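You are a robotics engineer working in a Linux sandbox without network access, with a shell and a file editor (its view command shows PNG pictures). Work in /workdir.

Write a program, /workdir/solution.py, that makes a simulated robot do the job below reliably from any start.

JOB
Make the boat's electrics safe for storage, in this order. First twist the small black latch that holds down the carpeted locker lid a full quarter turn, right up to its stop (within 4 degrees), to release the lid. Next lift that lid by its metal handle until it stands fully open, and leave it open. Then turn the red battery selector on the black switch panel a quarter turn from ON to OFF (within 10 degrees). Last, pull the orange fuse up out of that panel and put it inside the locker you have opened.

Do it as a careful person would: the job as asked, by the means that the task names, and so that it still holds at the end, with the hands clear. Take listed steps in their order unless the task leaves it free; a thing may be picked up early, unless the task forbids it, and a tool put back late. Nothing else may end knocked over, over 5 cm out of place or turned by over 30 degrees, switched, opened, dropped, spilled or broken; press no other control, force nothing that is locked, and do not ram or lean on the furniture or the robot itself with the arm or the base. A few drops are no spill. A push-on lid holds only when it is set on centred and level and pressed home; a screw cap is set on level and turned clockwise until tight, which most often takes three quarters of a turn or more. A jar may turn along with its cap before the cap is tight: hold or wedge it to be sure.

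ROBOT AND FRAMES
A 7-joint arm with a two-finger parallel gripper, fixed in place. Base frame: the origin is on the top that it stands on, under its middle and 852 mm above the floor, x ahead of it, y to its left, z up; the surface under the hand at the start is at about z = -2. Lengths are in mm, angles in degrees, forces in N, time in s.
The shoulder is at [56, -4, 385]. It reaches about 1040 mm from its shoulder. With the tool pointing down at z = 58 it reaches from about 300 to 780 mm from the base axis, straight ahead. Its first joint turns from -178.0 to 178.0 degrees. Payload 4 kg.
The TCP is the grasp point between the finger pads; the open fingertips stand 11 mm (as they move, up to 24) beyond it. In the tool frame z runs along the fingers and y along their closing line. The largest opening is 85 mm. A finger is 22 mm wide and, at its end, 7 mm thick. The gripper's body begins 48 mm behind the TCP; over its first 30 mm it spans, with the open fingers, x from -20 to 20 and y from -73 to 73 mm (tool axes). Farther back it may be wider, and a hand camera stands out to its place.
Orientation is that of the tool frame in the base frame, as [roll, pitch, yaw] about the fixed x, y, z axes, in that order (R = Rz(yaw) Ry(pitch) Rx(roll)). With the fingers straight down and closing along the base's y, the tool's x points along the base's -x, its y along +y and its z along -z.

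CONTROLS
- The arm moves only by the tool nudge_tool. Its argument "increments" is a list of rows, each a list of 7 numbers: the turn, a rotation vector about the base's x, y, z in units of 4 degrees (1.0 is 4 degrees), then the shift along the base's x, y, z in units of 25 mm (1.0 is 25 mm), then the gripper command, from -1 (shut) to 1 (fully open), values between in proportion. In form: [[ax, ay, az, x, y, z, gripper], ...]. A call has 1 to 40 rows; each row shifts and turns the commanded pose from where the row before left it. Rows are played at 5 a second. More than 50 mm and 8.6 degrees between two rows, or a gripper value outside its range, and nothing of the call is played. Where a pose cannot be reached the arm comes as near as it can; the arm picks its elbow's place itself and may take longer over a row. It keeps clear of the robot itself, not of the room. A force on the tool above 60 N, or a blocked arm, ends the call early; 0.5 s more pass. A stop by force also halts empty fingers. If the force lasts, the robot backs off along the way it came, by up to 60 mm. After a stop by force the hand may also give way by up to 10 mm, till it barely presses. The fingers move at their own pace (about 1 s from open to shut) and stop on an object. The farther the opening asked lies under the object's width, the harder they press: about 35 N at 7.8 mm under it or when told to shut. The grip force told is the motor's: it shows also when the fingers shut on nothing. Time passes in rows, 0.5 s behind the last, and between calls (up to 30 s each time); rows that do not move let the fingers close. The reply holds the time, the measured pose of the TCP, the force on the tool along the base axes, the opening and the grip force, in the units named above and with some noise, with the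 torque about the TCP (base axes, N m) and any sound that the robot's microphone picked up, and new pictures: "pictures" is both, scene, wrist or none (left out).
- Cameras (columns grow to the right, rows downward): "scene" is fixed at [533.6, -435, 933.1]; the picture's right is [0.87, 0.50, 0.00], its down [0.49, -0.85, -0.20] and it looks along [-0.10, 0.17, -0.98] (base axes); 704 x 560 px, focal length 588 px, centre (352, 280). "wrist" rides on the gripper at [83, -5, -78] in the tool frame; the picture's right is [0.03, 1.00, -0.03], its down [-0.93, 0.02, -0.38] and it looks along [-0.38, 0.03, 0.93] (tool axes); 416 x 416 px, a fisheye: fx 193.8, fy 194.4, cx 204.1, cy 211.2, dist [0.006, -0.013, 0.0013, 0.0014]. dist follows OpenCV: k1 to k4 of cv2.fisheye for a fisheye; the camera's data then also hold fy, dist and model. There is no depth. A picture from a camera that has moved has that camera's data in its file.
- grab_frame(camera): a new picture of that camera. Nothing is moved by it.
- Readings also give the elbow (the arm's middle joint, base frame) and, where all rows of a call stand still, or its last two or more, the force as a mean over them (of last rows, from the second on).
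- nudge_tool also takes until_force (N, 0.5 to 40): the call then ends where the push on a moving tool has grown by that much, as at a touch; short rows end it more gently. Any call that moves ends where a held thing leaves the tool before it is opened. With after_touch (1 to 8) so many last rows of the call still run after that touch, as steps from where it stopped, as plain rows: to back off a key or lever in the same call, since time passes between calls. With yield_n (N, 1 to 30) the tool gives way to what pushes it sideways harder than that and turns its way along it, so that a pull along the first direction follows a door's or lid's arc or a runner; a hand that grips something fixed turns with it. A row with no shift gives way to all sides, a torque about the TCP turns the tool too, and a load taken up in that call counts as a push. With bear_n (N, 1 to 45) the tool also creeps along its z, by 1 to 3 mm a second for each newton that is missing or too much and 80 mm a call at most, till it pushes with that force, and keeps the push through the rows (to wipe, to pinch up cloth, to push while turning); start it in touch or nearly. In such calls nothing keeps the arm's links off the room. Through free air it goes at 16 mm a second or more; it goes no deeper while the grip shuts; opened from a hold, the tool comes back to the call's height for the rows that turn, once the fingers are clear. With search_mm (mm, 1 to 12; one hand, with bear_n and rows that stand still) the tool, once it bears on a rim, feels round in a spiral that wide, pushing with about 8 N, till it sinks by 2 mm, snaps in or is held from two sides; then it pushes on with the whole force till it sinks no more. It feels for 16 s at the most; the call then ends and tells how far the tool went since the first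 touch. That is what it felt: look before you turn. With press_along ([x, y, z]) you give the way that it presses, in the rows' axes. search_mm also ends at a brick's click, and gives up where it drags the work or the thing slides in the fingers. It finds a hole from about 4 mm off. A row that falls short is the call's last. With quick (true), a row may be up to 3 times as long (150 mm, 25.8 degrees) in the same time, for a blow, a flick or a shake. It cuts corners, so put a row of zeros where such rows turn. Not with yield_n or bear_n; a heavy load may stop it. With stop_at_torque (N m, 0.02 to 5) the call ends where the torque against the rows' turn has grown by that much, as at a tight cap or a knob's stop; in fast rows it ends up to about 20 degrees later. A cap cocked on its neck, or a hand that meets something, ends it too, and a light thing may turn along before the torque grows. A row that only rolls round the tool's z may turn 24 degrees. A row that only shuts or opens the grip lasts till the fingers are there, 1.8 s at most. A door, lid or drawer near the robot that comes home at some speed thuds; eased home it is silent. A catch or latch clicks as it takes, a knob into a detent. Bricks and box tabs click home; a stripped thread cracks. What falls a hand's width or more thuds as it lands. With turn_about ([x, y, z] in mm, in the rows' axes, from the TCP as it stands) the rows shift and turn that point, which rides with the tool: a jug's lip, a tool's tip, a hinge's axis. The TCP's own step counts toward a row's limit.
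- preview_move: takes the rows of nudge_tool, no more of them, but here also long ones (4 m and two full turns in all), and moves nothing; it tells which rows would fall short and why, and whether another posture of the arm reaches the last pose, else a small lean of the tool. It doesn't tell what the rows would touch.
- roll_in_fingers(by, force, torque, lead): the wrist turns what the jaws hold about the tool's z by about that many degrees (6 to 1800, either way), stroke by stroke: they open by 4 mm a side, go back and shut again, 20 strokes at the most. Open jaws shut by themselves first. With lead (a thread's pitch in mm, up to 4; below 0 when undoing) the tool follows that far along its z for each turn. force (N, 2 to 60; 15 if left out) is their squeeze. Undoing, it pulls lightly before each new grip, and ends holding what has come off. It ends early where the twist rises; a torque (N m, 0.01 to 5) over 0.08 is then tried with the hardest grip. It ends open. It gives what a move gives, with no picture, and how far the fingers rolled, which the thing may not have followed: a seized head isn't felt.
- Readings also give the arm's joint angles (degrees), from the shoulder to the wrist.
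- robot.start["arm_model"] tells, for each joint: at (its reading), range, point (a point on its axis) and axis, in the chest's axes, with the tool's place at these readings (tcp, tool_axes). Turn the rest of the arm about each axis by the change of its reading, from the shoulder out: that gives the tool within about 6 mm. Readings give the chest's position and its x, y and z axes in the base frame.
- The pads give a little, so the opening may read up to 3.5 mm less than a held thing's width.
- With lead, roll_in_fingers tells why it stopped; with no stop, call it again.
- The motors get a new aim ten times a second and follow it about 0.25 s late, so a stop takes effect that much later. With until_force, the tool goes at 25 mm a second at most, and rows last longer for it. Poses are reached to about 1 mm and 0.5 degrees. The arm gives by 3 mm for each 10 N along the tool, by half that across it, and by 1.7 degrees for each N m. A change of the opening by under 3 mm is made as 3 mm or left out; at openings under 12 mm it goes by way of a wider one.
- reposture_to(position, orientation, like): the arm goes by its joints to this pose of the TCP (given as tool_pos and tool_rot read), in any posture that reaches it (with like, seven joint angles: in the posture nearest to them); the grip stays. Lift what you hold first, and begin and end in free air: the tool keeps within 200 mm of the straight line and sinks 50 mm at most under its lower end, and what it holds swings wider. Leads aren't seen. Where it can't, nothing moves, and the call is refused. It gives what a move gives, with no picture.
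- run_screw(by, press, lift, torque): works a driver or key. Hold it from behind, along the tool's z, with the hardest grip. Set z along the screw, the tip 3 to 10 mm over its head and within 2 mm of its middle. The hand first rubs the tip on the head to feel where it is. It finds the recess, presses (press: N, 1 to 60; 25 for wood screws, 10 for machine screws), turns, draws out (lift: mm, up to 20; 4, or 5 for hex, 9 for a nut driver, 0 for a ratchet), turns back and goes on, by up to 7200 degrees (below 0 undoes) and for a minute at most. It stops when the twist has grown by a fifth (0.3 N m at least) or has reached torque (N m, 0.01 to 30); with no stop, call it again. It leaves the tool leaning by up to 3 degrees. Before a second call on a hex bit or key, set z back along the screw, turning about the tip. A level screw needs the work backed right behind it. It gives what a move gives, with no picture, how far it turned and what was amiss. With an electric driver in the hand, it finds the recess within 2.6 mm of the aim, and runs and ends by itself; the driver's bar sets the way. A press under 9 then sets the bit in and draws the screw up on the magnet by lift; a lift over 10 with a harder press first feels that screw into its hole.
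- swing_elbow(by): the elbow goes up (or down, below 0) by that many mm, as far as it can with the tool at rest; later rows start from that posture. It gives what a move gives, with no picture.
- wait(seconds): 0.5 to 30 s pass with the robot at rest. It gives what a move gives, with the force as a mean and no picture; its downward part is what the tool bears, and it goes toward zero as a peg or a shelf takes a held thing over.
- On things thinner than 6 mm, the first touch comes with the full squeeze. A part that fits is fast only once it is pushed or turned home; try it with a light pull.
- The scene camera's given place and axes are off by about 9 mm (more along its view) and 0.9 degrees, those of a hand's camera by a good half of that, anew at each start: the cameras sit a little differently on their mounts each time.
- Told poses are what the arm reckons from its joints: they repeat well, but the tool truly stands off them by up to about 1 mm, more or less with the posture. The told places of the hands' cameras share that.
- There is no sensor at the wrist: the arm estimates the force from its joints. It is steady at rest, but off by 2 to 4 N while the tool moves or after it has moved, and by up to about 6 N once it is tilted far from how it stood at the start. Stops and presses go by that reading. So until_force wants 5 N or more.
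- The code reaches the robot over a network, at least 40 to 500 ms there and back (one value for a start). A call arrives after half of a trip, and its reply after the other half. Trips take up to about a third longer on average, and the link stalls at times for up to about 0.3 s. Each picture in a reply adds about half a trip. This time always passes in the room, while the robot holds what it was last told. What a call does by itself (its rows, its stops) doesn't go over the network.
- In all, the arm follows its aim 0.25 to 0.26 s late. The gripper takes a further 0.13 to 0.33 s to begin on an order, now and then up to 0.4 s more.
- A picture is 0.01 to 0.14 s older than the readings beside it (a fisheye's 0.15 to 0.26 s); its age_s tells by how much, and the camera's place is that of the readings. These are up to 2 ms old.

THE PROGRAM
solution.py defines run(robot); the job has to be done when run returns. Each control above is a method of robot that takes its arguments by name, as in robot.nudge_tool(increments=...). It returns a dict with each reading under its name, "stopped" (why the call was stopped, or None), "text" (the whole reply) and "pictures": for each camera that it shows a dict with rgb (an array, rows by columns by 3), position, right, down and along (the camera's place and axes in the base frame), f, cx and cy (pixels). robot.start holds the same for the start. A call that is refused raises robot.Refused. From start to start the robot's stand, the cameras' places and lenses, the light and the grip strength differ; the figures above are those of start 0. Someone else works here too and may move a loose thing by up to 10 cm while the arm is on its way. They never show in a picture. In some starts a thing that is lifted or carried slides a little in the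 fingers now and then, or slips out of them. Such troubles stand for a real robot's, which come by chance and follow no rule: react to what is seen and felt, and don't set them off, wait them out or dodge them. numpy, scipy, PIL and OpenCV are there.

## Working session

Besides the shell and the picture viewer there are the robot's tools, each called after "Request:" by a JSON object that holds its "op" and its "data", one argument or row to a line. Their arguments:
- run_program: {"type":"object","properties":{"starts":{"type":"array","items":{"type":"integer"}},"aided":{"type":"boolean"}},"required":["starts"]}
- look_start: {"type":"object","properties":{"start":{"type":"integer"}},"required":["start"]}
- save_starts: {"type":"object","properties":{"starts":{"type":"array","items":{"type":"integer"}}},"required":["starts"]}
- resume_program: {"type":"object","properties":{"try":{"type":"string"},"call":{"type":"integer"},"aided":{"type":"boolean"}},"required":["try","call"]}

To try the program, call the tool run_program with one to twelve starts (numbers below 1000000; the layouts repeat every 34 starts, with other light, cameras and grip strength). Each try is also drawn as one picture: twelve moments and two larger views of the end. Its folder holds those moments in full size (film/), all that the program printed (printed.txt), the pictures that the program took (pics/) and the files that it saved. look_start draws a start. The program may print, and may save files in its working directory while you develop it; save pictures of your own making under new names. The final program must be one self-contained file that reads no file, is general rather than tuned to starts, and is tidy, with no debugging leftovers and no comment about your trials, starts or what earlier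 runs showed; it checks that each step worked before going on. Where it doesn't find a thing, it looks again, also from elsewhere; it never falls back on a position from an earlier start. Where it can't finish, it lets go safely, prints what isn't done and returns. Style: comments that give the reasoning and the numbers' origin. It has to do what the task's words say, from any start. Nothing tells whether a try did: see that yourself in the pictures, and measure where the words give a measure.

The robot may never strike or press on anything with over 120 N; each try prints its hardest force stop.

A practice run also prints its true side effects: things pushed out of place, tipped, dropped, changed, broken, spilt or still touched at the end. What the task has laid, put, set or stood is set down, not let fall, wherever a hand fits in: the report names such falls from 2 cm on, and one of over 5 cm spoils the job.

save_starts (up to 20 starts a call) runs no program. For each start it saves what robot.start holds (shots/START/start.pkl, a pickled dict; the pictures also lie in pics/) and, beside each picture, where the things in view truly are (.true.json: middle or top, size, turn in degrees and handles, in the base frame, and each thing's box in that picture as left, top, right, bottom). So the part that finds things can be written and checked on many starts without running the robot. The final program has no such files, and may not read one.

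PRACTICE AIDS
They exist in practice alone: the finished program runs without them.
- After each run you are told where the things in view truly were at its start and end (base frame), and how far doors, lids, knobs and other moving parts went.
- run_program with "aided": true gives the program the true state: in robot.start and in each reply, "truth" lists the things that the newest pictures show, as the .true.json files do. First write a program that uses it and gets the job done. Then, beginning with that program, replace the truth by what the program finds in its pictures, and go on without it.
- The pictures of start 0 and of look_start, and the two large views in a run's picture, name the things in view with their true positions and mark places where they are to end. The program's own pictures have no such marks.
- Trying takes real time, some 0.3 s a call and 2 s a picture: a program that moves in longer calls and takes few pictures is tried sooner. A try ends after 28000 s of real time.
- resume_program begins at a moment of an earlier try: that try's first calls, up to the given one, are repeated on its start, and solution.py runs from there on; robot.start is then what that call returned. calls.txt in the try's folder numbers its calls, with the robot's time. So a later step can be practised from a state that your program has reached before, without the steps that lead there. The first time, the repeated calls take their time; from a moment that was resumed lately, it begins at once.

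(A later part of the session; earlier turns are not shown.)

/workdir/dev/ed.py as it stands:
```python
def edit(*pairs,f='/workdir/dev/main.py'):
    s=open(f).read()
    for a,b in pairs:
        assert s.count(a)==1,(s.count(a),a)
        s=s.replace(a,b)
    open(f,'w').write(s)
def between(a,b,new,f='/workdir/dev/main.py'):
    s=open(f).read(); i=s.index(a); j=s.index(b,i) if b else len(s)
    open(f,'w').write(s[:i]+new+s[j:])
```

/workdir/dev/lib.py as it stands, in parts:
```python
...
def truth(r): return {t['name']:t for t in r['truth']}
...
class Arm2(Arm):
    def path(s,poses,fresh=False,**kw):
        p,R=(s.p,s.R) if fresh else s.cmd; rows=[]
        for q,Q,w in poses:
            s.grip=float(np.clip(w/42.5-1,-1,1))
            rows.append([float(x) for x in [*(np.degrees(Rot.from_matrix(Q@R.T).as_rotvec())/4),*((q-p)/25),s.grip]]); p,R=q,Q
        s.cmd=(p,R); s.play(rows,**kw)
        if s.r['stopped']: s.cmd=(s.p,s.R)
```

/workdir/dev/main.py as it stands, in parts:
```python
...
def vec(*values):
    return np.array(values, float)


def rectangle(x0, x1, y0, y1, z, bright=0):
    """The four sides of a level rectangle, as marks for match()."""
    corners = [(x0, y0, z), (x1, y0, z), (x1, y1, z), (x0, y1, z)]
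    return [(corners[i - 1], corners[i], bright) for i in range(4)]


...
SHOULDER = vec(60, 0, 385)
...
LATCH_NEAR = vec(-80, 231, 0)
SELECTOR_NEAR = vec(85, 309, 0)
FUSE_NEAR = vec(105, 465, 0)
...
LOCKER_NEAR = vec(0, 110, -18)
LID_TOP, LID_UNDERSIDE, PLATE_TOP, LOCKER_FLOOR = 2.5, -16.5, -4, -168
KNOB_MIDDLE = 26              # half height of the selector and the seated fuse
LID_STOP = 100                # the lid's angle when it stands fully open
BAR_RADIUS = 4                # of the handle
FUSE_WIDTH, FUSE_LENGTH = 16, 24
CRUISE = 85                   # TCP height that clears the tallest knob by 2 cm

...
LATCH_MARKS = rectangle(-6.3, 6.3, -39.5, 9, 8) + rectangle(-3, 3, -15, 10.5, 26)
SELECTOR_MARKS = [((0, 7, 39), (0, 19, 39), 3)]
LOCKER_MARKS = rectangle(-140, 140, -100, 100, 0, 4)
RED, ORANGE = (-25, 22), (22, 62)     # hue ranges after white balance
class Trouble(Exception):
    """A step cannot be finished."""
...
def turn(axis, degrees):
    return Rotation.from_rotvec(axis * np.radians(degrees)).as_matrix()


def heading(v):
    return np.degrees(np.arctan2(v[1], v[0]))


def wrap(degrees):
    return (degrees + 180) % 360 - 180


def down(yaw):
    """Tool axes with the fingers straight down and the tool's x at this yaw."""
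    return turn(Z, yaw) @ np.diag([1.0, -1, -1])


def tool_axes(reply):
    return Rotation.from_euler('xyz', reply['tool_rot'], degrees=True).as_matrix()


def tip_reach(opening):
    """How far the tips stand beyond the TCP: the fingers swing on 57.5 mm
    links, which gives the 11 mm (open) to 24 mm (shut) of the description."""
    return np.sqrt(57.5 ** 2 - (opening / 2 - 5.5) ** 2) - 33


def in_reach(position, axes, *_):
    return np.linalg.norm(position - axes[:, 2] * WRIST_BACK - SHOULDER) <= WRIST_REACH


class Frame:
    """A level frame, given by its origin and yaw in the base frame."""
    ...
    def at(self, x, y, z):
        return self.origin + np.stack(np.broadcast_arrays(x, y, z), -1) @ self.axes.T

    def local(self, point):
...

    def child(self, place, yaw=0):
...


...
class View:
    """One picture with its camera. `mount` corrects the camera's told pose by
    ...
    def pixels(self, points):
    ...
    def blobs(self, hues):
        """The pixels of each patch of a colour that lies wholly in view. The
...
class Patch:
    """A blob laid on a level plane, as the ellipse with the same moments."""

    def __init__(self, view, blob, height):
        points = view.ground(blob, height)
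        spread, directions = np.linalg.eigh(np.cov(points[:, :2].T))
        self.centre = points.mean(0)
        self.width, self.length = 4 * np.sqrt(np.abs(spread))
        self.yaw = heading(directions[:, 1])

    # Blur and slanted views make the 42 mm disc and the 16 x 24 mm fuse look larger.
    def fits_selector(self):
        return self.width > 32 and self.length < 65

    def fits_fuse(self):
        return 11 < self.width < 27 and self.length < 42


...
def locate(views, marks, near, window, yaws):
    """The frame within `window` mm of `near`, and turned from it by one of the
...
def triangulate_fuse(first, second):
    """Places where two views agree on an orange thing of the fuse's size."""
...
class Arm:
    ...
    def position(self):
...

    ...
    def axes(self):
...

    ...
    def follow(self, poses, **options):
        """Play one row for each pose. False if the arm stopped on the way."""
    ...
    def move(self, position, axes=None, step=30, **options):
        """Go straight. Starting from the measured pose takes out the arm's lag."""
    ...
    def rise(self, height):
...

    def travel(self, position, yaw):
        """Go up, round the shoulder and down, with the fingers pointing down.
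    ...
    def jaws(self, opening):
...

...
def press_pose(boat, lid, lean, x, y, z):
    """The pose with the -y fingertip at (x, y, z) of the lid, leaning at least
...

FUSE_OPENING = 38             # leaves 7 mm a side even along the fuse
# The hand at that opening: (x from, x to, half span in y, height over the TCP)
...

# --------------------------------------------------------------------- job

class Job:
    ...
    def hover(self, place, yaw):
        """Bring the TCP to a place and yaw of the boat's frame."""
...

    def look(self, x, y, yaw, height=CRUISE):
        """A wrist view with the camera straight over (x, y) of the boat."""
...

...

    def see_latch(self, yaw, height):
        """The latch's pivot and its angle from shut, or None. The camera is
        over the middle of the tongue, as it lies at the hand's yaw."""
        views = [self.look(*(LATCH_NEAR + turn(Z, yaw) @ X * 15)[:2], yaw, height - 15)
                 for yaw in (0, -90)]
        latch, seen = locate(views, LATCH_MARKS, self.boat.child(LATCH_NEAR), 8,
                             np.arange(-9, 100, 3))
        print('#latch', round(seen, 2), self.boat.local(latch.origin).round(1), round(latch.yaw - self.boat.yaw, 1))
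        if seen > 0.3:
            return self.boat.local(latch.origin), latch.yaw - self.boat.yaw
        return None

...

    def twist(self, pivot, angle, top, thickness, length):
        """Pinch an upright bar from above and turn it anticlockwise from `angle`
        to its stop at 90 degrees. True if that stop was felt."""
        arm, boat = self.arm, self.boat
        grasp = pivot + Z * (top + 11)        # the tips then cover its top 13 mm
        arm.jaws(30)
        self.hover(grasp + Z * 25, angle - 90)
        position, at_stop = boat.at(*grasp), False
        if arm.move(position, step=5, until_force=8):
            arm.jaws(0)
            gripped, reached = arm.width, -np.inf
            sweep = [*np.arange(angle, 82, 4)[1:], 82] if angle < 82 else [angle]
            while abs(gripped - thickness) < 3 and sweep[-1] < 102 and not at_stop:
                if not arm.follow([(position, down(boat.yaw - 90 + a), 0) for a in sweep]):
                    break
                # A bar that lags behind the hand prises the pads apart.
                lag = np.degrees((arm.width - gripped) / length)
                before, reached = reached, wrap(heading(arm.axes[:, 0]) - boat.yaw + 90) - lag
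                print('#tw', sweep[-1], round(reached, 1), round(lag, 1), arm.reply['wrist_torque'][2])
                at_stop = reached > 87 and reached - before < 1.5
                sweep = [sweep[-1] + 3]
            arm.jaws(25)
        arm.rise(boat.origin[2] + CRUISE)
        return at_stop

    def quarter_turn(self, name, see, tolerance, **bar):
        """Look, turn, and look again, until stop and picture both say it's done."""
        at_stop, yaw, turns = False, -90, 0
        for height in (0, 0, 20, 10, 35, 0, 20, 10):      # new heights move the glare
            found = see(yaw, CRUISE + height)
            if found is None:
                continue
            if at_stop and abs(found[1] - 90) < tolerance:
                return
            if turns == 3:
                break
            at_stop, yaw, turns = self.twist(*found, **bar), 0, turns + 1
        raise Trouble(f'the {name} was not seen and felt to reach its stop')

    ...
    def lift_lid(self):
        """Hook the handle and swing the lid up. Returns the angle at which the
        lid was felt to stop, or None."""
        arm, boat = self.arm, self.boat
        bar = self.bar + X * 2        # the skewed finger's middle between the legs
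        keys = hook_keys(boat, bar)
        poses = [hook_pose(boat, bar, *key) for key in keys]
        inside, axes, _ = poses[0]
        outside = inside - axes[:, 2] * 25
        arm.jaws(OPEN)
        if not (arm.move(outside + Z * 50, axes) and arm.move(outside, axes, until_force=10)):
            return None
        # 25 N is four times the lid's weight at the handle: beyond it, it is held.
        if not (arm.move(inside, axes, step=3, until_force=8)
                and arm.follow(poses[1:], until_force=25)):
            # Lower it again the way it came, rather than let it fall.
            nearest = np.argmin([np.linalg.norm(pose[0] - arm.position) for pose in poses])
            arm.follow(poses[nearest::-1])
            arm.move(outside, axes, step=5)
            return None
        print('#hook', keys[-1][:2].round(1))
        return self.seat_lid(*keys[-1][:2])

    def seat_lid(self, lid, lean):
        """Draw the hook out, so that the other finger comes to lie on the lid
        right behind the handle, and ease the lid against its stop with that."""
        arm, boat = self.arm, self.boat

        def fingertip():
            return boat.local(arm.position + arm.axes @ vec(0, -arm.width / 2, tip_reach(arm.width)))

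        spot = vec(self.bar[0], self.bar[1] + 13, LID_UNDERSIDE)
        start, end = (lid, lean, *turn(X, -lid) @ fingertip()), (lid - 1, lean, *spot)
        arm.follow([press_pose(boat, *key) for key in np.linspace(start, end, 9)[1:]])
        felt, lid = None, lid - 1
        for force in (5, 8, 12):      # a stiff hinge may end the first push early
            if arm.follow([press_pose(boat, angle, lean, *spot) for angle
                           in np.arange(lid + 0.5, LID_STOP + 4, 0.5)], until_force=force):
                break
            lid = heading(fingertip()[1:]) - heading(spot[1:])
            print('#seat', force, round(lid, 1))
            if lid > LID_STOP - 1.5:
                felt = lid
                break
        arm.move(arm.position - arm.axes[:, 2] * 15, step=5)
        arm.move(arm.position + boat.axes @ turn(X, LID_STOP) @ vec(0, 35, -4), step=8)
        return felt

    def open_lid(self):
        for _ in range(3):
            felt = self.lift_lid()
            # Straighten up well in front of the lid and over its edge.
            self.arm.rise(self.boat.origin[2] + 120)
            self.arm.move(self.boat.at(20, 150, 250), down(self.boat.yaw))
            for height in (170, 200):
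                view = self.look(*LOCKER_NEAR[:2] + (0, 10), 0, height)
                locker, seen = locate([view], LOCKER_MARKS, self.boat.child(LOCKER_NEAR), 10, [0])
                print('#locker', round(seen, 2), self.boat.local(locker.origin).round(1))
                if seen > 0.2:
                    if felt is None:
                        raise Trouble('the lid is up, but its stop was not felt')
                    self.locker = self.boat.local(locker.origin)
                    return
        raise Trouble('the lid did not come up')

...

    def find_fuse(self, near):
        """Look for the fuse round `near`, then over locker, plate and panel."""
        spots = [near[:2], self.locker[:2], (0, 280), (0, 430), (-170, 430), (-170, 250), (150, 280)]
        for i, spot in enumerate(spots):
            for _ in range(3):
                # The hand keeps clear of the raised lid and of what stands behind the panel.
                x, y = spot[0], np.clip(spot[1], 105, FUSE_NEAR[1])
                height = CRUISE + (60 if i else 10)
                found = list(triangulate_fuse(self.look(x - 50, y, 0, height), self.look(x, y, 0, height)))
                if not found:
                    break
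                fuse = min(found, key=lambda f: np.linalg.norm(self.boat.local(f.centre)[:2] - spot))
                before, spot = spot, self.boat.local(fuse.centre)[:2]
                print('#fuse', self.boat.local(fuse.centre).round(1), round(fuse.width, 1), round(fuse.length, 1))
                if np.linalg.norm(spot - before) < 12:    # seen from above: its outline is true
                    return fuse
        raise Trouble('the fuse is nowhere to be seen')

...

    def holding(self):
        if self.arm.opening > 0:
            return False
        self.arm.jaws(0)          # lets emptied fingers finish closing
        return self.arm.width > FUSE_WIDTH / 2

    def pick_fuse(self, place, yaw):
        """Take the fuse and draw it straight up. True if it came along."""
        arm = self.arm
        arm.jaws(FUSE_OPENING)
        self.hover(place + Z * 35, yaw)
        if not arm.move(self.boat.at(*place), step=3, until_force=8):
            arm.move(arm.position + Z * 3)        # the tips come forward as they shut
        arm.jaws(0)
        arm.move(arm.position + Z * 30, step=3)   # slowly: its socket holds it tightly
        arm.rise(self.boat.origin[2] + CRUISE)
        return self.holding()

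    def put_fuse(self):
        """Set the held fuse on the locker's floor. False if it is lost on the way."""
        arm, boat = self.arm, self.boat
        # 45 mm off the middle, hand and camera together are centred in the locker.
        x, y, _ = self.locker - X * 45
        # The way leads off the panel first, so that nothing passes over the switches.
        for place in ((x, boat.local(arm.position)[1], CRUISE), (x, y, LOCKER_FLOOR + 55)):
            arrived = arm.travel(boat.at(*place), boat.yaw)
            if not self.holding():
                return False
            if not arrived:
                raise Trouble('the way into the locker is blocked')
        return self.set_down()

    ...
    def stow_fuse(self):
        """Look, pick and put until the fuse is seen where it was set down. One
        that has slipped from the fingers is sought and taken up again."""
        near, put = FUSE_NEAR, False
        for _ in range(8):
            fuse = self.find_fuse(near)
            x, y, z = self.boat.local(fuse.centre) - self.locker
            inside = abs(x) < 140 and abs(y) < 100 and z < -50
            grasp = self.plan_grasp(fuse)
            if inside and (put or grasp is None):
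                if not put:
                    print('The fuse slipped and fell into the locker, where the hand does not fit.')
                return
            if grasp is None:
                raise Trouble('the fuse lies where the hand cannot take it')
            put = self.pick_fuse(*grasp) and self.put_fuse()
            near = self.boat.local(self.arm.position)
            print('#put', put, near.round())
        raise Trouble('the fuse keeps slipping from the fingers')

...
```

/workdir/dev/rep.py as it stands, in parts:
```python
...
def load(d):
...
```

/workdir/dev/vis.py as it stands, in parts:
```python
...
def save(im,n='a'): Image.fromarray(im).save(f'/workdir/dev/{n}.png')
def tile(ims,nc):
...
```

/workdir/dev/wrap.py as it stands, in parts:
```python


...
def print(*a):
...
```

```bash
cd /workdir; python - <<'E'
import sys; sys.path.insert(0,'dev')
from ed import *
edit(("SELECTOR_MARKS = [((0, 7, 39), (0, 19, 39), 3)]","SELECTOR_MARKS = rectangle(-5.3, 5.3, -21, 21, 39) + [((0, 7, 39), (0, 19, 39), 3)]"),
("FUSE_WIDTH, FUSE_LENGTH = 16, 24\n","FUSE_WIDTH = 16               # an orange cap 18 mm long, on a pin of 6 mm\n"),
("16 x 24 mm fuse","16 x 18 mm cap"),
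("return 11 < self.width < 27 and self.length < 42","return 11 < self.width < 27 and self.length < 38"))
between("FUSE_OPENING = 38","# --------------------------------------------------------------------- job",'''FUSE_OPENING = 36             # also clears the pin, 15 mm from the cap's middle
# The hand at that opening: (x from, x to, half span in y, height over the TCP)
# of its fingers, knuckles, body, wrist and camera.
HAND = [(-11, 11, 31, -23), (-20, 20, 50, 15), (-20, 20, 68, 45),
        (-46, 46, 46, 78), (50, 112, 28, 64)]
# The boat: (x from, x to, y from, y to, top); later entries lie over earlier ones.
RELIEF = [(-999, 999, -999, 999, -18),            # deck
          (-132, 132, 18, 202, LOCKER_FLOOR),
          (-999, 999, 246, 999, PLATE_TOP),
          (168, 999, -999, 999, 5),               # side deck
          (19, 151, 270, 492, 12),                # switch panel
          (64, 106, 288, 330, 39),                # selector
          (92, 122, 371, 436, 40),                # lamp switches, with room to spare
          (95, 115, 455, 475, 21),                # the fuse's socket
          (-91, -40, 224, 238, 26),               # turned latch
          (-150, 150, -60, 18, 220),              # raised lid
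          (0, 170, 545, 999, 230)]                # rivet setter behind the panel


def relief(x, y):
    top = np.zeros(np.shape(x))
    for x0, x1, y0, y1, z in RELIEF:
        top = np.where((x0 < x) & (x < x1) & (y0 < y) & (y < y1), z, top)
    return top


def hand_fits(place, yaw, margin):
    """Whether the hand, pointing down, has `margin` mm of room all round."""
    for x0, x1, half, height in HAND:
        grid = np.meshgrid(np.linspace(x0 - margin, x1 + margin, 15),
                           np.linspace(-half - margin, half + margin, 15))
        x, y, z = Frame(place, yaw).at(*grid, height).T
        if (z < relief(x, y)).any():
            return False
    return True


''')
between("    def see_latch(","    def twist(",'''    def see_latch(self, lift):
        """The latch's pivot and its angle from shut, or None. It is black on
        dark, so two views are used, each right over one place of its tongue."""
        views = [self.look(*(LATCH_NEAR + turn(Z, yaw) @ X * 15)[:2], yaw, 70 + lift)
                 for yaw in (0, -90)]
        latch, seen = locate(views, LATCH_MARKS, self.boat.child(LATCH_NEAR), 8,
                             np.arange(-9, 100, 3))
        print('#latch', round(seen, 2), self.boat.local(latch.origin).round(1), round(latch.yaw - self.boat.yaw, 1))
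        if seen < 0.35:
            return None
        return self.boat.local(latch.origin), latch.yaw - self.boat.yaw

    def see_selector(self, lift):
        """The selector's pivot, from its disc (top at z = 22), and its angle
        from ON, from its bar and white mark; or None. OFF is printed 90
        degrees anticlockwise from ON."""
        view = self.look(*SELECTOR_NEAR[:2], -45, CRUISE + lift)
        for blob in view.blobs(RED):
            disc = Patch(view, blob, self.boat.origin[2] + 22)
            pivot = self.boat.local(disc.centre) * (1, 1, 0)
            if disc.fits_selector() and np.linalg.norm(pivot - SELECTOR_NEAR) < 30:
                knob, seen = locate([view], SELECTOR_MARKS, self.boat.child(pivot), 2,
                                    np.arange(-45, 136, 3))
                print('#sel', round(seen, 2), pivot.round(1), round(knob.yaw - self.boat.yaw, 1))
                if seen > 0.3:
                    return pivot, knob.yaw - self.boat.yaw
        return None

''')
between("        at_stop, yaw, turns = False","        raise Trouble(f'the {name}",'''        at_stop, turns = False, 0
        for lift in (0, 0, 20, 10, 35, 0, 20, 10):    # other heights move the glare
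            found = see(lift)
            if found is None:
                continue
            if at_stop and abs(found[1] - 90) < tolerance:
                return
            if turns == 3:
                break
            at_stop, turns = self.twist(*found, **bar), turns + 1
''')
between("        felt, lid = None, lid - 1","        arm.move(arm.position - arm.axes[:, 2] * 15",'''        # Drift of the force reading or a stiff hinge may end a push early: the
        # stop is where a firmer push gets no further.
        felt, lid, last = False, lid - 1, -np.inf
        for force in (5, 6, 9, 14, 20, 28):
            if arm.follow([press_pose(boat, angle, lean, *spot) for angle
                           in np.arange(lid + 0.5, LID_STOP + 6, 0.5)], until_force=force):
                break
            lid = heading(fingertip()[1:]) - heading(spot[1:])
            print('#seat', force, round(lid, 1))
            felt, last = lid > LID_STOP - 2 and lid - last < 0.7, lid
            if felt:
                break
''')
edit(('''Returns the angle at which the
        lid was felt to stop, or None."""''','True if its stop was felt."""'),
("until_force=10)):\n            return None","until_force=10)):\n            return False"),
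("arm.move(outside, axes, step=5)\n            return None","arm.move(outside, axes, step=5)\n            return False"),
("if felt is None:","if not felt:"))
between("    def find_fuse(","    def holding(",'''    def sight_fuse(self, spot, height):
        """Place and yaw of the fuse nearest to `spot`, from two views 45 mm
        apart, the second from right above; or None."""
        # The hand keeps clear of the raised lid and of what stands behind the panel.
        x, y = spot[0], np.clip(spot[1], LOCKER_NEAR[1], FUSE_NEAR[1])
        views = [self.look(x, y + aside, 0, height) for aside in (45 if y < 300 else -45, 0)]
        found = [(self.boat.local(patch.centre), patch.yaw - self.boat.yaw)
                 for patch in triangulate_fuse(*views)]
        print('#fuse', height, [(p.round(1), round(a)) for p, a in found])
        # Bits of the rivet setter's wooden base have nearly the same colour.
        found = [fuse for fuse in found if LOCKER_FLOOR - 20 < fuse[0][2] < 60
                 and not (fuse[0][1] > 535 and -10 < fuse[0][0] < 180)]
        return min(found, key=lambda fuse: np.linalg.norm(fuse[0][:2] - spot[:2]), default=None)

    def find_fuse(self, near):
        """Look closely at `near`; failing that, from higher up there and over
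        locker, panel and plate, and then closely at what shows."""
        fuse = self.sight_fuse(near, CRUISE)
        if fuse and np.linalg.norm(fuse[0][:2] - near[:2]) < 10:
            return fuse
        for spot in (near, self.locker, (60, 380), (-120, 380), (-200, 150), (-300, 380)):
            rough = fuse or self.sight_fuse(spot, 2 * CRUISE)
            fuse = rough and self.sight_fuse(rough[0], CRUISE)
            if fuse:
                return fuse
        raise Trouble('the fuse is nowhere to be seen')

    def plan_grasp(self, centre, along, failed):
        """The best place and yaw for the hand to take the fuse, whose outline
        is longest at yaw `along`; or None. Yaws that have `failed` come last."""
        if np.linalg.norm(centre - FUSE_NEAR - Z * KNOB_MIDDLE) < 12:
            along = -90           # seated and round: keep the fingers off the switches
        # The tips end 2.5 mm over what it rests on, which is at most 15 mm under
        # the cap's middle, with 5 mm more for the pictures' error.
        support = np.clip(relief(*centre[:2]), centre[2] - 20, centre[2] - 4)
        grasps = []
        for off in range(-180, 180, 15):
            yaw, askew = along + off, abs((off + 90) % 180 - 90)
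            # By its side is best, by its ends next; room and a centred pad count too.
            cost = min(askew, 115 - askew) + 60 * sum(abs(wrap(yaw - f)) < 25 for f in failed)
            for slide in (0, -6, 6):
                place = (vec(*centre[:2], support + 2.5 + tip_reach(FUSE_WIDTH))
                         + turn(Z, yaw) @ X * slide)
                grasps += [(cost + 2 * abs(slide) + risk, place, yaw)
                           for margin, risk in ((7, 0), (3, 15), (1, 40))
                           if hand_fits(place, yaw, margin)
                           and in_reach(self.boat.at(*place), down(0))]
        return min(grasps, key=lambda grasp: grasp[0])[1:] if grasps else None

''')
between("    def pick_fuse(","    def put_fuse(",'''    def pick_fuse(self, place, yaw):
        """Take the fuse and draw it straight up. True if it came along."""
        arm, target = self.arm, self.boat.at(*place)
        arm.jaws(FUSE_OPENING)
        self.hover(place + Z * 35, yaw)
        if not arm.move(target, step=3, until_force=8):
            arm.move(arm.position + Z * 3)        # the tips come forward as they shut
        while arm.position[2] < target[2] + 7:    # any higher, the pads would miss it
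            arm.jaws(0)
            # In the panel, a grip 3 mm too wide is on the socket's collar.
            if place[2] < 40 or arm.width < FUSE_WIDTH + 1.8:
                if arm.move(arm.position + Z * 30, step=3) or not self.holding():
                    break
            arm.jaws(FUSE_OPENING)
            arm.move(arm.position + Z * 3)
        arm.rise(self.boat.origin[2] + CRUISE)
        return self.holding()

''')
between("        near, put = FUSE_NEAR, False","        raise Trouble('the fuse keeps",'''        near, put, failed = FUSE_NEAR, False, []
        for _ in range(8):
            centre, along = self.find_fuse(near)
            x, y, z = centre - self.locker
            inside = abs(x) < 140 and abs(y) < 100 and z < -50
            if inside and put:
                return
            grasp = self.plan_grasp(centre, along, failed)
            if inside and (grasp is None or len(failed) > 2):
                print('The fuse slipped and fell into the locker; it is left where it lies.')
                return
            if grasp is None:
                raise Trouble('the fuse lies where the hand cannot take it')
            if self.pick_fuse(*grasp):
                put, failed = self.put_fuse(), []
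            else:
                put, failed = False, failed + [grasp[1]]
            near = self.boat.local(self.arm.position)
            print('#put', grasp[0].round(1), round(grasp[1]), put, near.round())
''')
E
cat dev/main.py dev/wrap.py > solution.py; python -c "
import sys,time; sys.path.insert(0,'dev')
from main import *
j=Job.__new__(Job); j.boat=Frame(vec(666,-476,-4),42); t=time.time()
for c,al in(((105,465,29),13),((-6,471,4),45),((11,400,4),90),((-20,238,-10),0),((-45,110,-160),60),((-45,110,-160),90),((-20,150,-160),10),((60,465,20),10),((105,446,20),10),((105,502,4),0)): print(c,al,j.plan_grasp(vec(*c),al,[]))
print(time.time()-t)"
```

```text
(105, 465, 29) 13 (array([105.        , 465.        ,  47.94562647]), -90)
(-6, 471, 4) 45 (array([-11.79555496, 469.44708573,  22.94562647]), 15)
(11, 400, 4) 90 (array([  5.        , 400.        ,  22.94562647]), 0)
(-20, 238, -10) 0 None
(-45, 110, -160) 60 (array([ -45.        ,  110.        , -141.05437353]), -30)
(-45, 110, -160) 90 (array([ -45.        ,  110.        , -141.05437353]), 0)
(-20, 150, -160) 10 (array([ -20.52293446,  144.02283181, -141.05437353]), -95)
(60, 465, 20) 10 (array([ 60.        , 465.        ,  38.94562647]), -170)
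(105, 446, 20) 10 None
(105, 502, 4) 0 None
0.6878411769866943
```

Request:
{"op": "run_program", "data": {
  "starts": [1,3,7]
}}

```text
start 1: the program ran to its end; ended at 224 s after 111 calls; force stops 0; side effects: none; picture: runs/014_start1/film.png
truly, at the start (base frame, mm): locker latch middle [554.0, 180.0, 6.0], turned to 0.0 degrees (shut 0.0, open 90.0); deck locker lid middle [659.0, 269.0, -12.0], turned to -0.0 degrees (shut 0.0, open 100.0); battery switch middle [454.0, 338.0, 17.0], turned to 90.0 degrees (shut 0.0, open 90.0); orange fuse middle [297.0, 345.0, 21.0], turned -175.0 degrees; stern lamp switch middle [336.0, 354.0, 24.0], turned to -0.0 degrees (shut 0.0, open 36.0); locker lamp switch middle [381.0, 357.0, 24.0], turned to -0.0 degrees (shut 0.0, open 36.0); rivet setter lever middle [78.0, 243.0, 162.0], turned to -0.0 degrees (shut 0.0, open 45.0); mandrel tray middle [71.0, 307.0, 19.0], turned -175.0 degrees
truly, at the end (base frame, mm): locker latch middle [545.0, 188.0, 6.0], turned to 90.0 degrees (shut 0.0, open 90.0); deck locker lid middle [782.0, 279.0, 105.0], turned to 100.0 degrees (shut 0.0, open 100.0); battery switch middle [454.0, 338.0, 17.0], turned to -0.0 degrees (shut 0.0, open 90.0); orange fuse middle [663.0, 225.0, -161.0], turned -85.0 degrees; lidded deck locker top [661.0, 269.0, -173.0], turned -175.0 degrees; locker lamp switch middle [381.0, 357.0, 24.0], turned to -0.0 degrees (shut 0.0, open 36.0); stern lamp switch middle [336.0, 354.0, 24.0], turned to -0.0 degrees (shut 0.0, open 36.0)
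truly, parts that move: locker latch turns from 0 (shut) to 90 (open) degrees: 0 at the start, 0 to 90 on the way, 90 at the end; deck locker lid turns from 0 (shut) to 100 (open) degrees: -0 at the start, -0 to 100 on the way, 100 at the end; battery switch turns from 0 (shut) to 90 (open) degrees: 90 at the start, -0 to 90 on the way, -0 at the end; stern lamp switch turns from 0 (shut) to 36 (open) degrees: -0 at the start, -0 to -0 on the way, -0 at the end; locker lamp switch turns from 0 (shut) to 36 (open) degrees: -0 at the start, -0 to -0 on the way, -0 at the end; rivet setter lever turns from 0 (shut) to 45 (open) degrees: -0 at the start, -0 to -0 on the way, -0 at the end
Done: latch released, lid open, battery off, fuse in the locker.

start 3: the program ran to its end; ended at 192 s after 111 calls; force stops 0; side effects: none; picture: runs/014_start3/film.png
truly, at the start (base frame, mm): locker latch middle [455.0, -285.0, 9.0], turned to 0.0 degrees (shut 0.0, open 90.0); deck locker lid middle [590.0, -312.0, -9.0], turned to -0.0 degrees (shut 0.0, open 100.0); battery switch middle [516.0, -109.0, 20.0], turned to 90.0 degrees (shut 0.0, open 90.0); orange fuse middle [424.0, 18.0, 24.0], turned 133.0 degrees; locker lamp switch middle [486.0, -39.0, 27.0], turned to -0.0 degrees (shut 0.0, open 36.0); stern lamp switch middle [455.0, -7.0, 27.0], turned to -0.0 degrees (shut 0.0, open 36.0); rivet setter lever middle [208.0, 126.0, 165.0], turned to -0.0 degrees (shut 0.0, open 45.0)
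truly, at the end (base frame, mm): locker latch middle [456.0, -273.0, 9.0], turned to 90.0 degrees (shut 0.0, open 90.0); deck locker lid middle [675.0, -402.0, 108.0], turned to 100.0 degrees (shut 0.0, open 100.0); battery switch middle [516.0, -109.0, 20.0], turned to -0.0 degrees (shut 0.0, open 90.0); orange fuse middle [557.0, -342.0, -158.0], turned -137.0 degrees; lidded deck locker top [591.0, -313.0, -170.0], turned 133.0 degrees; locker lamp switch middle [486.0, -39.0, 27.0], turned to -0.0 degrees (shut 0.0, open 36.0); stern lamp switch middle [455.0, -7.0, 27.0], turned to -0.0 degrees (shut 0.0, open 36.0)
truly, parts that move: locker latch turns from 0 (shut) to 90 (open) degrees: 0 at the start, 0 to 90 on the way, 90 at the end; deck locker lid turns from 0 (shut) to 100 (open) degrees: -0 at the start, -0 to 100 on the way, 100 at the end; battery switch turns from 0 (shut) to 90 (open) degrees: 90 at the start, 0 to 90 on the way, -0 at the end; locker lamp switch turns from 0 (shut) to 36 (open) degrees: -0 at the start, -0 to -0 on the way, -0 at the end; stern lamp switch turns from 0 (shut) to 36 (open) degrees: -0 at the start, -0 to -0 on the way, -0 at the end; rivet setter lever turns from 0 (shut) to 45 (open) degrees: -0 at the start, -0 to -0 on the way, -0 at the end
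Done: latch released, lid open, battery off, fuse in the locker.

start 7: the program ran to its end; ended at 186 s after 112 calls; force stops 0; side effects: none; picture: runs/014_start7/film.png
truly, at the start (base frame, mm): locker latch middle [306.0, 460.0, 9.0], turned to 0.0 degrees (shut 0.0, open 90.0); deck locker lid middle [337.0, 594.0, -8.0], turned to -0.0 degrees (shut 0.0, open 100.0); battery switch middle [132.0, 528.0, 20.0], turned to 90.0 degrees (shut 0.0, open 90.0); orange fuse middle [1.0, 440.0, 24.0], turned -139.0 degrees
truly, at the end (base frame, mm): locker latch middle [293.0, 461.0, 9.0], turned to 90.0 degrees (shut 0.0, open 90.0); deck locker lid middle [430.0, 676.0, 108.0], turned to 100.0 degrees (shut 0.0, open 100.0); battery switch middle [132.0, 528.0, 20.0], turned to -0.0 degrees (shut 0.0, open 90.0); orange fuse middle [369.0, 559.0, -158.0], turned -49.0 degrees; lidded deck locker top [338.0, 595.0, -170.0], turned -139.0 degrees; locker lamp switch middle [61.0, 500.0, 28.0], turned to -0.0 degrees (shut 0.0, open 36.0); stern lamp switch middle [27.0, 470.0, 28.0], turned to -0.0 degrees (shut 0.0, open 36.0)
truly, parts that move: locker latch turns from 0 (shut) to 90 (open) degrees: 0 at the start, 0 to 90 on the way, 90 at the end; deck locker lid turns from 0 (shut) to 100 (open) degrees: -0 at the start, -0 to 100 on the way, 100 at the end; battery switch turns from 0 (shut) to 90 (open) degrees: 90 at the start, -0 to 90 on the way, -0 at the end; locker lamp switch turns from 0 (shut) to 36 (open) degrees: -0 at the start, -0 to -0 on the way, -0 at the end; stern lamp switch turns from 0 (shut) to 36 (open) degrees: -0 at the start, -0 to -0 on the way, -0 at the end; rivet setter lever turns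 from 0 (shut) to 45 (open) degrees: -0 at the start, -0 to -0 on the way, -0 at the end
Done: latch released, lid open, battery off, fuse in the locker.
```

```bash
cd /workdir; cat > dev/t10.py <<'E'
import sys; sys.path.insert(0,'dev')
from rep import *; from main import *; import vis
R=load('runs/013_start3'); T=R['T']; ims=[]
P=[r for n,_,r in R['calls'] if r['pictures']]
def box(im,v,b,col,k):
    x0,x1,y0,y1,z=b
    for s,e,_ in rectangle(x0,x1,y0,y1,z): cv2.polylines(im,[np.int32((v.pixels(T.at(*np.linspace(s,e,12).T))+.5)*k)],False,col)
for tgt in((105,465,173),(-55,465,223),(-95,465,173)):
    r=min(P,key=lambda r:np.linalg.norm(T.local(r['pictures']['wrist']['position'])-tgt)); v=View(r,'wrist',R['mount'])
    k=2.4; im=cv2.resize(r['pictures']['wrist']['rgb'],None,fx=k,fy=k,interpolation=cv2.INTER_CUBIC)
    for b,c in zip(eval(sys.argv[1]),((255,0,0),(0,255,0),(0,255,255),(255,0,255),(255,255,0))): box(im,v,b,c,k)
    ims.append(im[:640,:520])
vis.save(vis.tile(ims,3))
E
python dev/t10.py "[(20,150,272,490,12),(15,155,540,690,10),(50,120,585,650,60),(50,120,585,680,150)]"
```

```text
(no output)
```

View /workdir/dev/a.png

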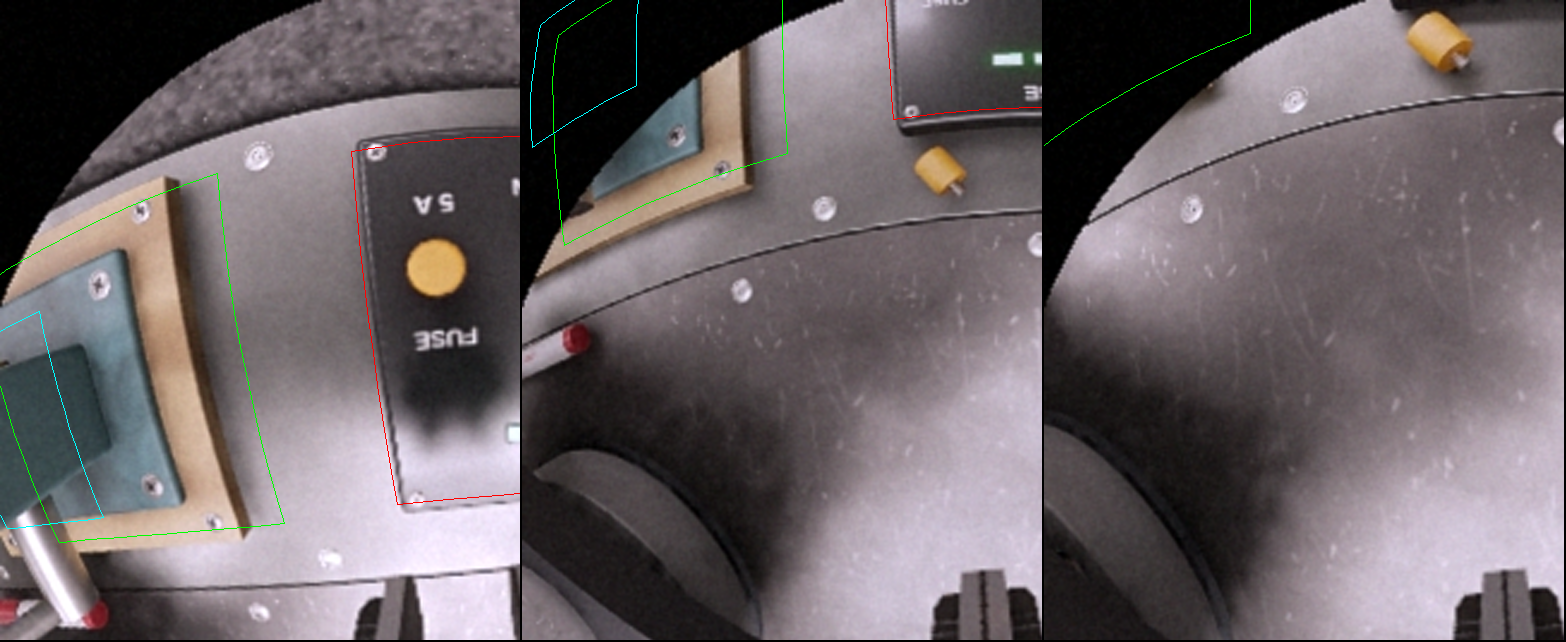

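```bash
cd /workdir; python - <<'E'
import sys; sys.path.insert(0,'dev')
from ed import *
edit(("(19, 151, 270, 492, 12)","(14, 156, 270, 489, 12)"),
("(92, 122, 371, 436, 40),                # lamp switches, with room to spare","(96, 120, 372, 435, 38),                # lamp switches"),
("          (0, 170, 545, 999, 230)]                # rivet setter behind the panel","          (0, 170, 560, 999, 25),                 # rivet setter behind the panel: its base\n          (10, 140, 600, 999, 230)]               # and its column and lever"),
("fuse[0][1] > 535","fuse[0][1] > 560"),
("for slide in (0, -6, 6):","for slide in (0, -3, 3, -7, 7):"),
("""        # The way leads off the panel first, so that nothing passes over the switches.
        for place in ((x, boat.local(arm.position)[1], CRUISE), (x, y, LOCKER_FLOOR + 55)):
""","""        way = [(x, y, LOCKER_FLOOR + 55)]
        start = boat.local(arm.position)
        if start[1] > LATCH_NEAR[1]:      # over the bare plate, not over switches and latch
            way = [(-35, start[1], CRUISE), (5, y + 60, CRUISE)] + way
        for place in way:
"""))
E
cat > dev/mkdrop.py <<'E'
import sys; sys.path.insert(0,'/workdir/dev')
from rep import *
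R=load('/workdir/runs/'+sys.argv[1]); i=[i for i,s in R['log'] if s.startswith('#sel')][-1]; print('resume at',i)
src=open('/workdir/dev/main.py').read()+f'''
def run(robot):
    j=Job(robot); j.boat=B=Frame(np.array({R['boat'][0].tolist()}),{R['boat'][1]}); j.mount=np.array({R['mount'].tolist()}); j.locker=LOCKER_NEAR; arm=j.arm; arm.opening=25
    rng=np.random.default_rng({sys.argv[2]}); near=FUSE_NEAR
    def tr():
        for c in _CALLS[::-1]:
            for t in c[2]['truth']:
                if t['name']=='orange fuse': return B.local(np.array(t['centre'])).round().astype(int).tolist(),t['tilt']
    W=np.array([(105,465,62),(105,465,85),(-35,465,85),(5,170,85)],float)
    for n in range({sys.argv[3]}):
        failed=[]; c0=len(_CALLS)
        while True:
            c,al=j.find_fuse(near); g=j.plan_grasp(c,al,failed); t=tr()
            if g is None: print(n,'nograsp',t,c.round(),round(al)); return
            ok=j.pick_fuse(*g); print(n,t,c.round().astype(int),round(wrap(g[1]-al)),ok,arm.width,len(_CALLS)-c0)
            near=B.local(arm.position)
            if ok: break
            failed.append(g[1])
            if len(failed)>3: return
        k=rng.choice(3,p={sys.argv[4]}); f=rng.uniform(0,1 if k<2 else .8); p=W[k]+(W[k+1]-W[k])*f; d=(W[k+1]-W[k])/np.linalg.norm(W[k+1]-W[k])*[1,1,0]
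        yaw=[-90,-90+90*f,0][k]
        if arm.travel(B.at(*(p-d*50)),B.yaw+yaw):
            arm.follow([(B.at(*(p+d*(12*m-50))),arm.axes,0 if m<2 else 30) for m in range(1,9)])
        near=B.local(arm.position)
    j.stow_fuse()
'''+open('/workdir/dev/wrap.py').read()
open('/workdir/solution.py','w').write(src)
E
python dev/mkdrop.py 014_start3 1 14 "[.15,.45,.4]"; sed -n 80,84p runs/014_start3/calls.txt | cut -c1-100
```

```text
resume at 79
80 147.2 s nudge_tool
81 148.0 s nudge_tool
82 148.8 s nudge_tool
83 149.8 s nudge_tool
84 150.7 s nudge_tool
```

Request:
{"op": "resume_program", "data": {
  "try": "014_start3",
  "call": 79,
  "aided": true
}}

```text
start 3: the program ran to its end; ended at 286 s after 104 calls; force stops 0; side effects: none; picture: runs/015_start3/film.png
truly, at the start (base frame, mm): locker latch middle [455.0, -285.0, 9.0], turned to 0.0 degrees (shut 0.0, open 90.0); deck locker lid middle [590.0, -312.0, -9.0], turned to -0.0 degrees (shut 0.0, open 100.0); battery switch middle [516.0, -109.0, 20.0], turned to 90.0 degrees (shut 0.0, open 90.0); orange fuse middle [424.0, 18.0, 24.0], turned 133.0 degrees; locker lamp switch middle [486.0, -39.0, 27.0], turned to -0.0 degrees (shut 0.0, open 36.0); stern lamp switch middle [455.0, -7.0, 27.0], turned to -0.0 degrees (shut 0.0, open 36.0); rivet setter lever middle [208.0, 126.0, 165.0], turned to -0.0 degrees (shut 0.0, open 45.0)
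truly, at the end (base frame, mm): locker latch middle [456.0, -273.0, 9.0], turned to 90.0 degrees (shut 0.0, open 90.0); deck locker lid middle [675.0, -402.0, 108.0], turned to 100.0 degrees (shut 0.0, open 100.0); battery switch middle [516.0, -109.0, 20.0], turned to -0.0 degrees (shut 0.0, open 90.0); orange fuse middle [186.0, -110.0, 2.0], turned 15.0 degrees; lidded deck locker top [591.0, -313.0, -170.0], turned 133.0 degrees; rivet setter lever middle [208.0, 126.0, 165.0], turned to -0.0 degrees (shut 0.0, open 45.0); stern lamp switch middle [455.0, -7.0, 27.0], turned to -0.0 degrees (shut 0.0, open 36.0); port hinge leaf middle [-135.0, -293.0, -18.0], turned to -0.0 degrees (shut 0.0, open 170.0); locker lamp switch middle [486.0, -39.0, 27.0], turned to -0.0 degrees (shut 0.0, open 36.0); marker pen middle [114.0, 137.0, 3.0], turned 134.0 degrees; mandrel tray middle [253.0, 172.0, 22.0], turned 133.0 degrees
truly, parts that move: locker latch turns from 0 (shut) to 90 (open) degrees: 0 at the start, 0 to 90 on the way, 90 at the end; deck locker lid turns from 0 (shut) to 100 (open) degrees: -0 at the start, -0 to 100 on the way, 100 at the end; battery switch turns from 0 (shut) to 90 (open) degrees: 90 at the start, 0 to 90 on the way, -0 at the end; locker lamp switch turns from 0 (shut) to 36 (open) degrees: -0 at the start, -0 to -0 on the way, -0 at the end; stern lamp switch turns from 0 (shut) to 36 (open) degrees: -0 at the start, -0 to -0 on the way, -0 at the end; rivet setter lever turns from 0 (shut) to 45 (open) degrees: -0 at the start, -0 to -0 on the way, -0 at the end; port hinge leaf turns from 0 (shut) to 170 (open) degrees: -0 at the start, -0 to -0 on the way, -0 at the end
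0 ([105, 464, 27], 0) [106 464  31] -72 True 16.0 14
1 ([-11, 466, 9], 0) [-11 466  12] -180 True 16.0 27
2 ([107, 466, 34], 0) [108 466  35] 32 True 15.6 14
Traceback (most recent call last):
  File "solution.py", line 945, in run
    try: _run(_Rec(robot))
         ~~~~^^^^^^^^^^^^^
  File "solution.py", line 916, in run
    ok=j.pick_fuse(*g); print(n,t,c.round().astype(int),round(wrap(g[1]-al)),ok,arm.width,len(_CALLS)-c0)
  File "solution.py", line 815, in pick_fuse
    self.hover(place + Z * 35, yaw)
    ~~~~~~~~~~^^^^^^^^^^^^^^^^^^^^^
  File "solution.py", line 545, in hover
    raise Trouble(f"the arm did not get there ({self.arm.reply['stopped']})")
<run_path>.Trouble: the arm did not get there (None)
```

```bash
cd /workdir; wc dev/main.py; python - <<'E'
import sys; sys.path.insert(0,'dev')
from rep import *; from main import *
R=load('runs/015_start3'); B=R['B']
for n,k,r in R['calls'][-24:]:
    if r['pictures']: continue
    f=lib.truth(r).get('orange fuse'); p=np.array(r['tool_pos']); print(len(k['increments']),B.local(p),p,round(np.linalg.norm(p-tool_axes(r)[:,2]*309.5-SHOULDER)),np.round(r['joint angles']).astype(int),f and B.local(np.array(f['centre'])).round())
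print(r['text'][:700]); print([j['range'] for j in pickle.load(open('shots/3/start.pkl','rb'))['arm_model']['joints']])
E
```

```text
  901  5406 42438 dev/main.py
2 [-83.4 110.4 169.9] [ 529.1 -368.9  167.4] 602 [-63  66 -60  69  56  73  49] [-156.  534.    5.]
1 [-82.4 110.1 170.3] [ 530.  -368.5  167.8] 605 [-63  66 -60  69  55  74  49] [-156.  534.    5.]
8 [-23.6 335.  170.5] [ 418.7 -164.4  168. ] 403 [-64  51 -63 114  58  54  14] [-156.  534.    5.]
1 [-22.8 334.4 170.6] [ 419.7 -164.3  168.1] 407 [-64  51 -63 113  58  55  14] [-156.  534.    5.]
2 [-23.2 380.2 170.1] [ 388.  -131.2  167.6] 365 [-63  48 -63 121  58  50   8] [-156.  534.    5.]
1 [-22.3 380.4 170.1] [ 388.5 -130.5  167.6] 367 [-63  48 -63 121  58  51   8] [-156.  534.    5.]
6 [-203.5  335.2  170.2] [ 287.5 -287.6  167.7] 379 [-94  51 -66 118  60  54  37] [-156.  534.    5.]
1 [-203.   334.3  169.9] [ 288.5 -287.9  167.4] 377 [-94  50 -66 119  60  54  37] [-156.  534.    5.]
2 [-202.9  380.8  169.8] [ 256.8 -254.   167.3] 334 [-96  47 -66 127  62  50  32] [-156.  534.    5.]
1 [-203.   379.5  170. ] [ 257.6 -255.   167.5] 336 [-96  47 -66 127  61  50  33] [-156.  534.    5.]
2 [-240.7  420.1  169.9] [ 202.3 -251.3  167.4] 303 [-106   45  -68  133   63   48   36] [-156.  534.    5.]
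3 [-240.7  420.4   85. ] [ 202.1 -251.1   82.5] 290 [-97  56 -53 135  86  41  19] [-156.  534.    5.]
2 [-240.   464.7   85.4] [ 172.2 -218.3   82.9] 243 [-99  56 -52 144  97  42   7] [-156.  534.    5.]
1 [-241.2  464.6   85. ] [ 171.4 -219.2   82.5] 247 [-99  56 -52 143  96  41   8] [-156.  534.    5.]
1 [-241.1  464.7   85. ] [ 171.4 -219.1   82.5] 247 [-99  56 -52 143  96  41   8] [-156.  534.    5.]
16 [-221.7  473.7   84.6] [ 179.4 -199.2   82.1] 233 [-106   88  -86  145   92   85  -17] [-156.  534.    5.]
13 [-219.8  474.3   83.4] [ 180.3 -197.5   80.9] 235 [-105   88  -86  145   92   85  -21] [-156.  534.    5.]
t: 285.5
tool_pos: [180.3, -197.5, 80.9]
tool_rot: [-179.3, -0.2, 19.1]
contact_force: [0.2, 0.0, -0.5]
wrist_torque: [0.19, 0.1, 0.12]
gripper_width: 35.5
grasp_force: 0.1
joint angles: [-105.1, 87.7, -85.6, 145.0, 91.7, 85.1, -20.7]
elbow: [-60.0, -403.1, 408.0]
out of reach, approached as far as the arm can: row 1 (row 1: joint 4 at its end (1 is at the shoulder); short by 5.0 mm and 3.0 degrees)
joints allow a turn about the tool's z of: [150.0, -190.0]
chest position: [-0.0, -0.0, 384.9]
chest axes: [[1.0, 0.0, 0.0], [0.0, 1.0, 0.0], [0.0, 0.0, 1.0]]Traceback (most recent call last):
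  File "<stdin>", line 7, in <module>
KeyError: 'joints'
```

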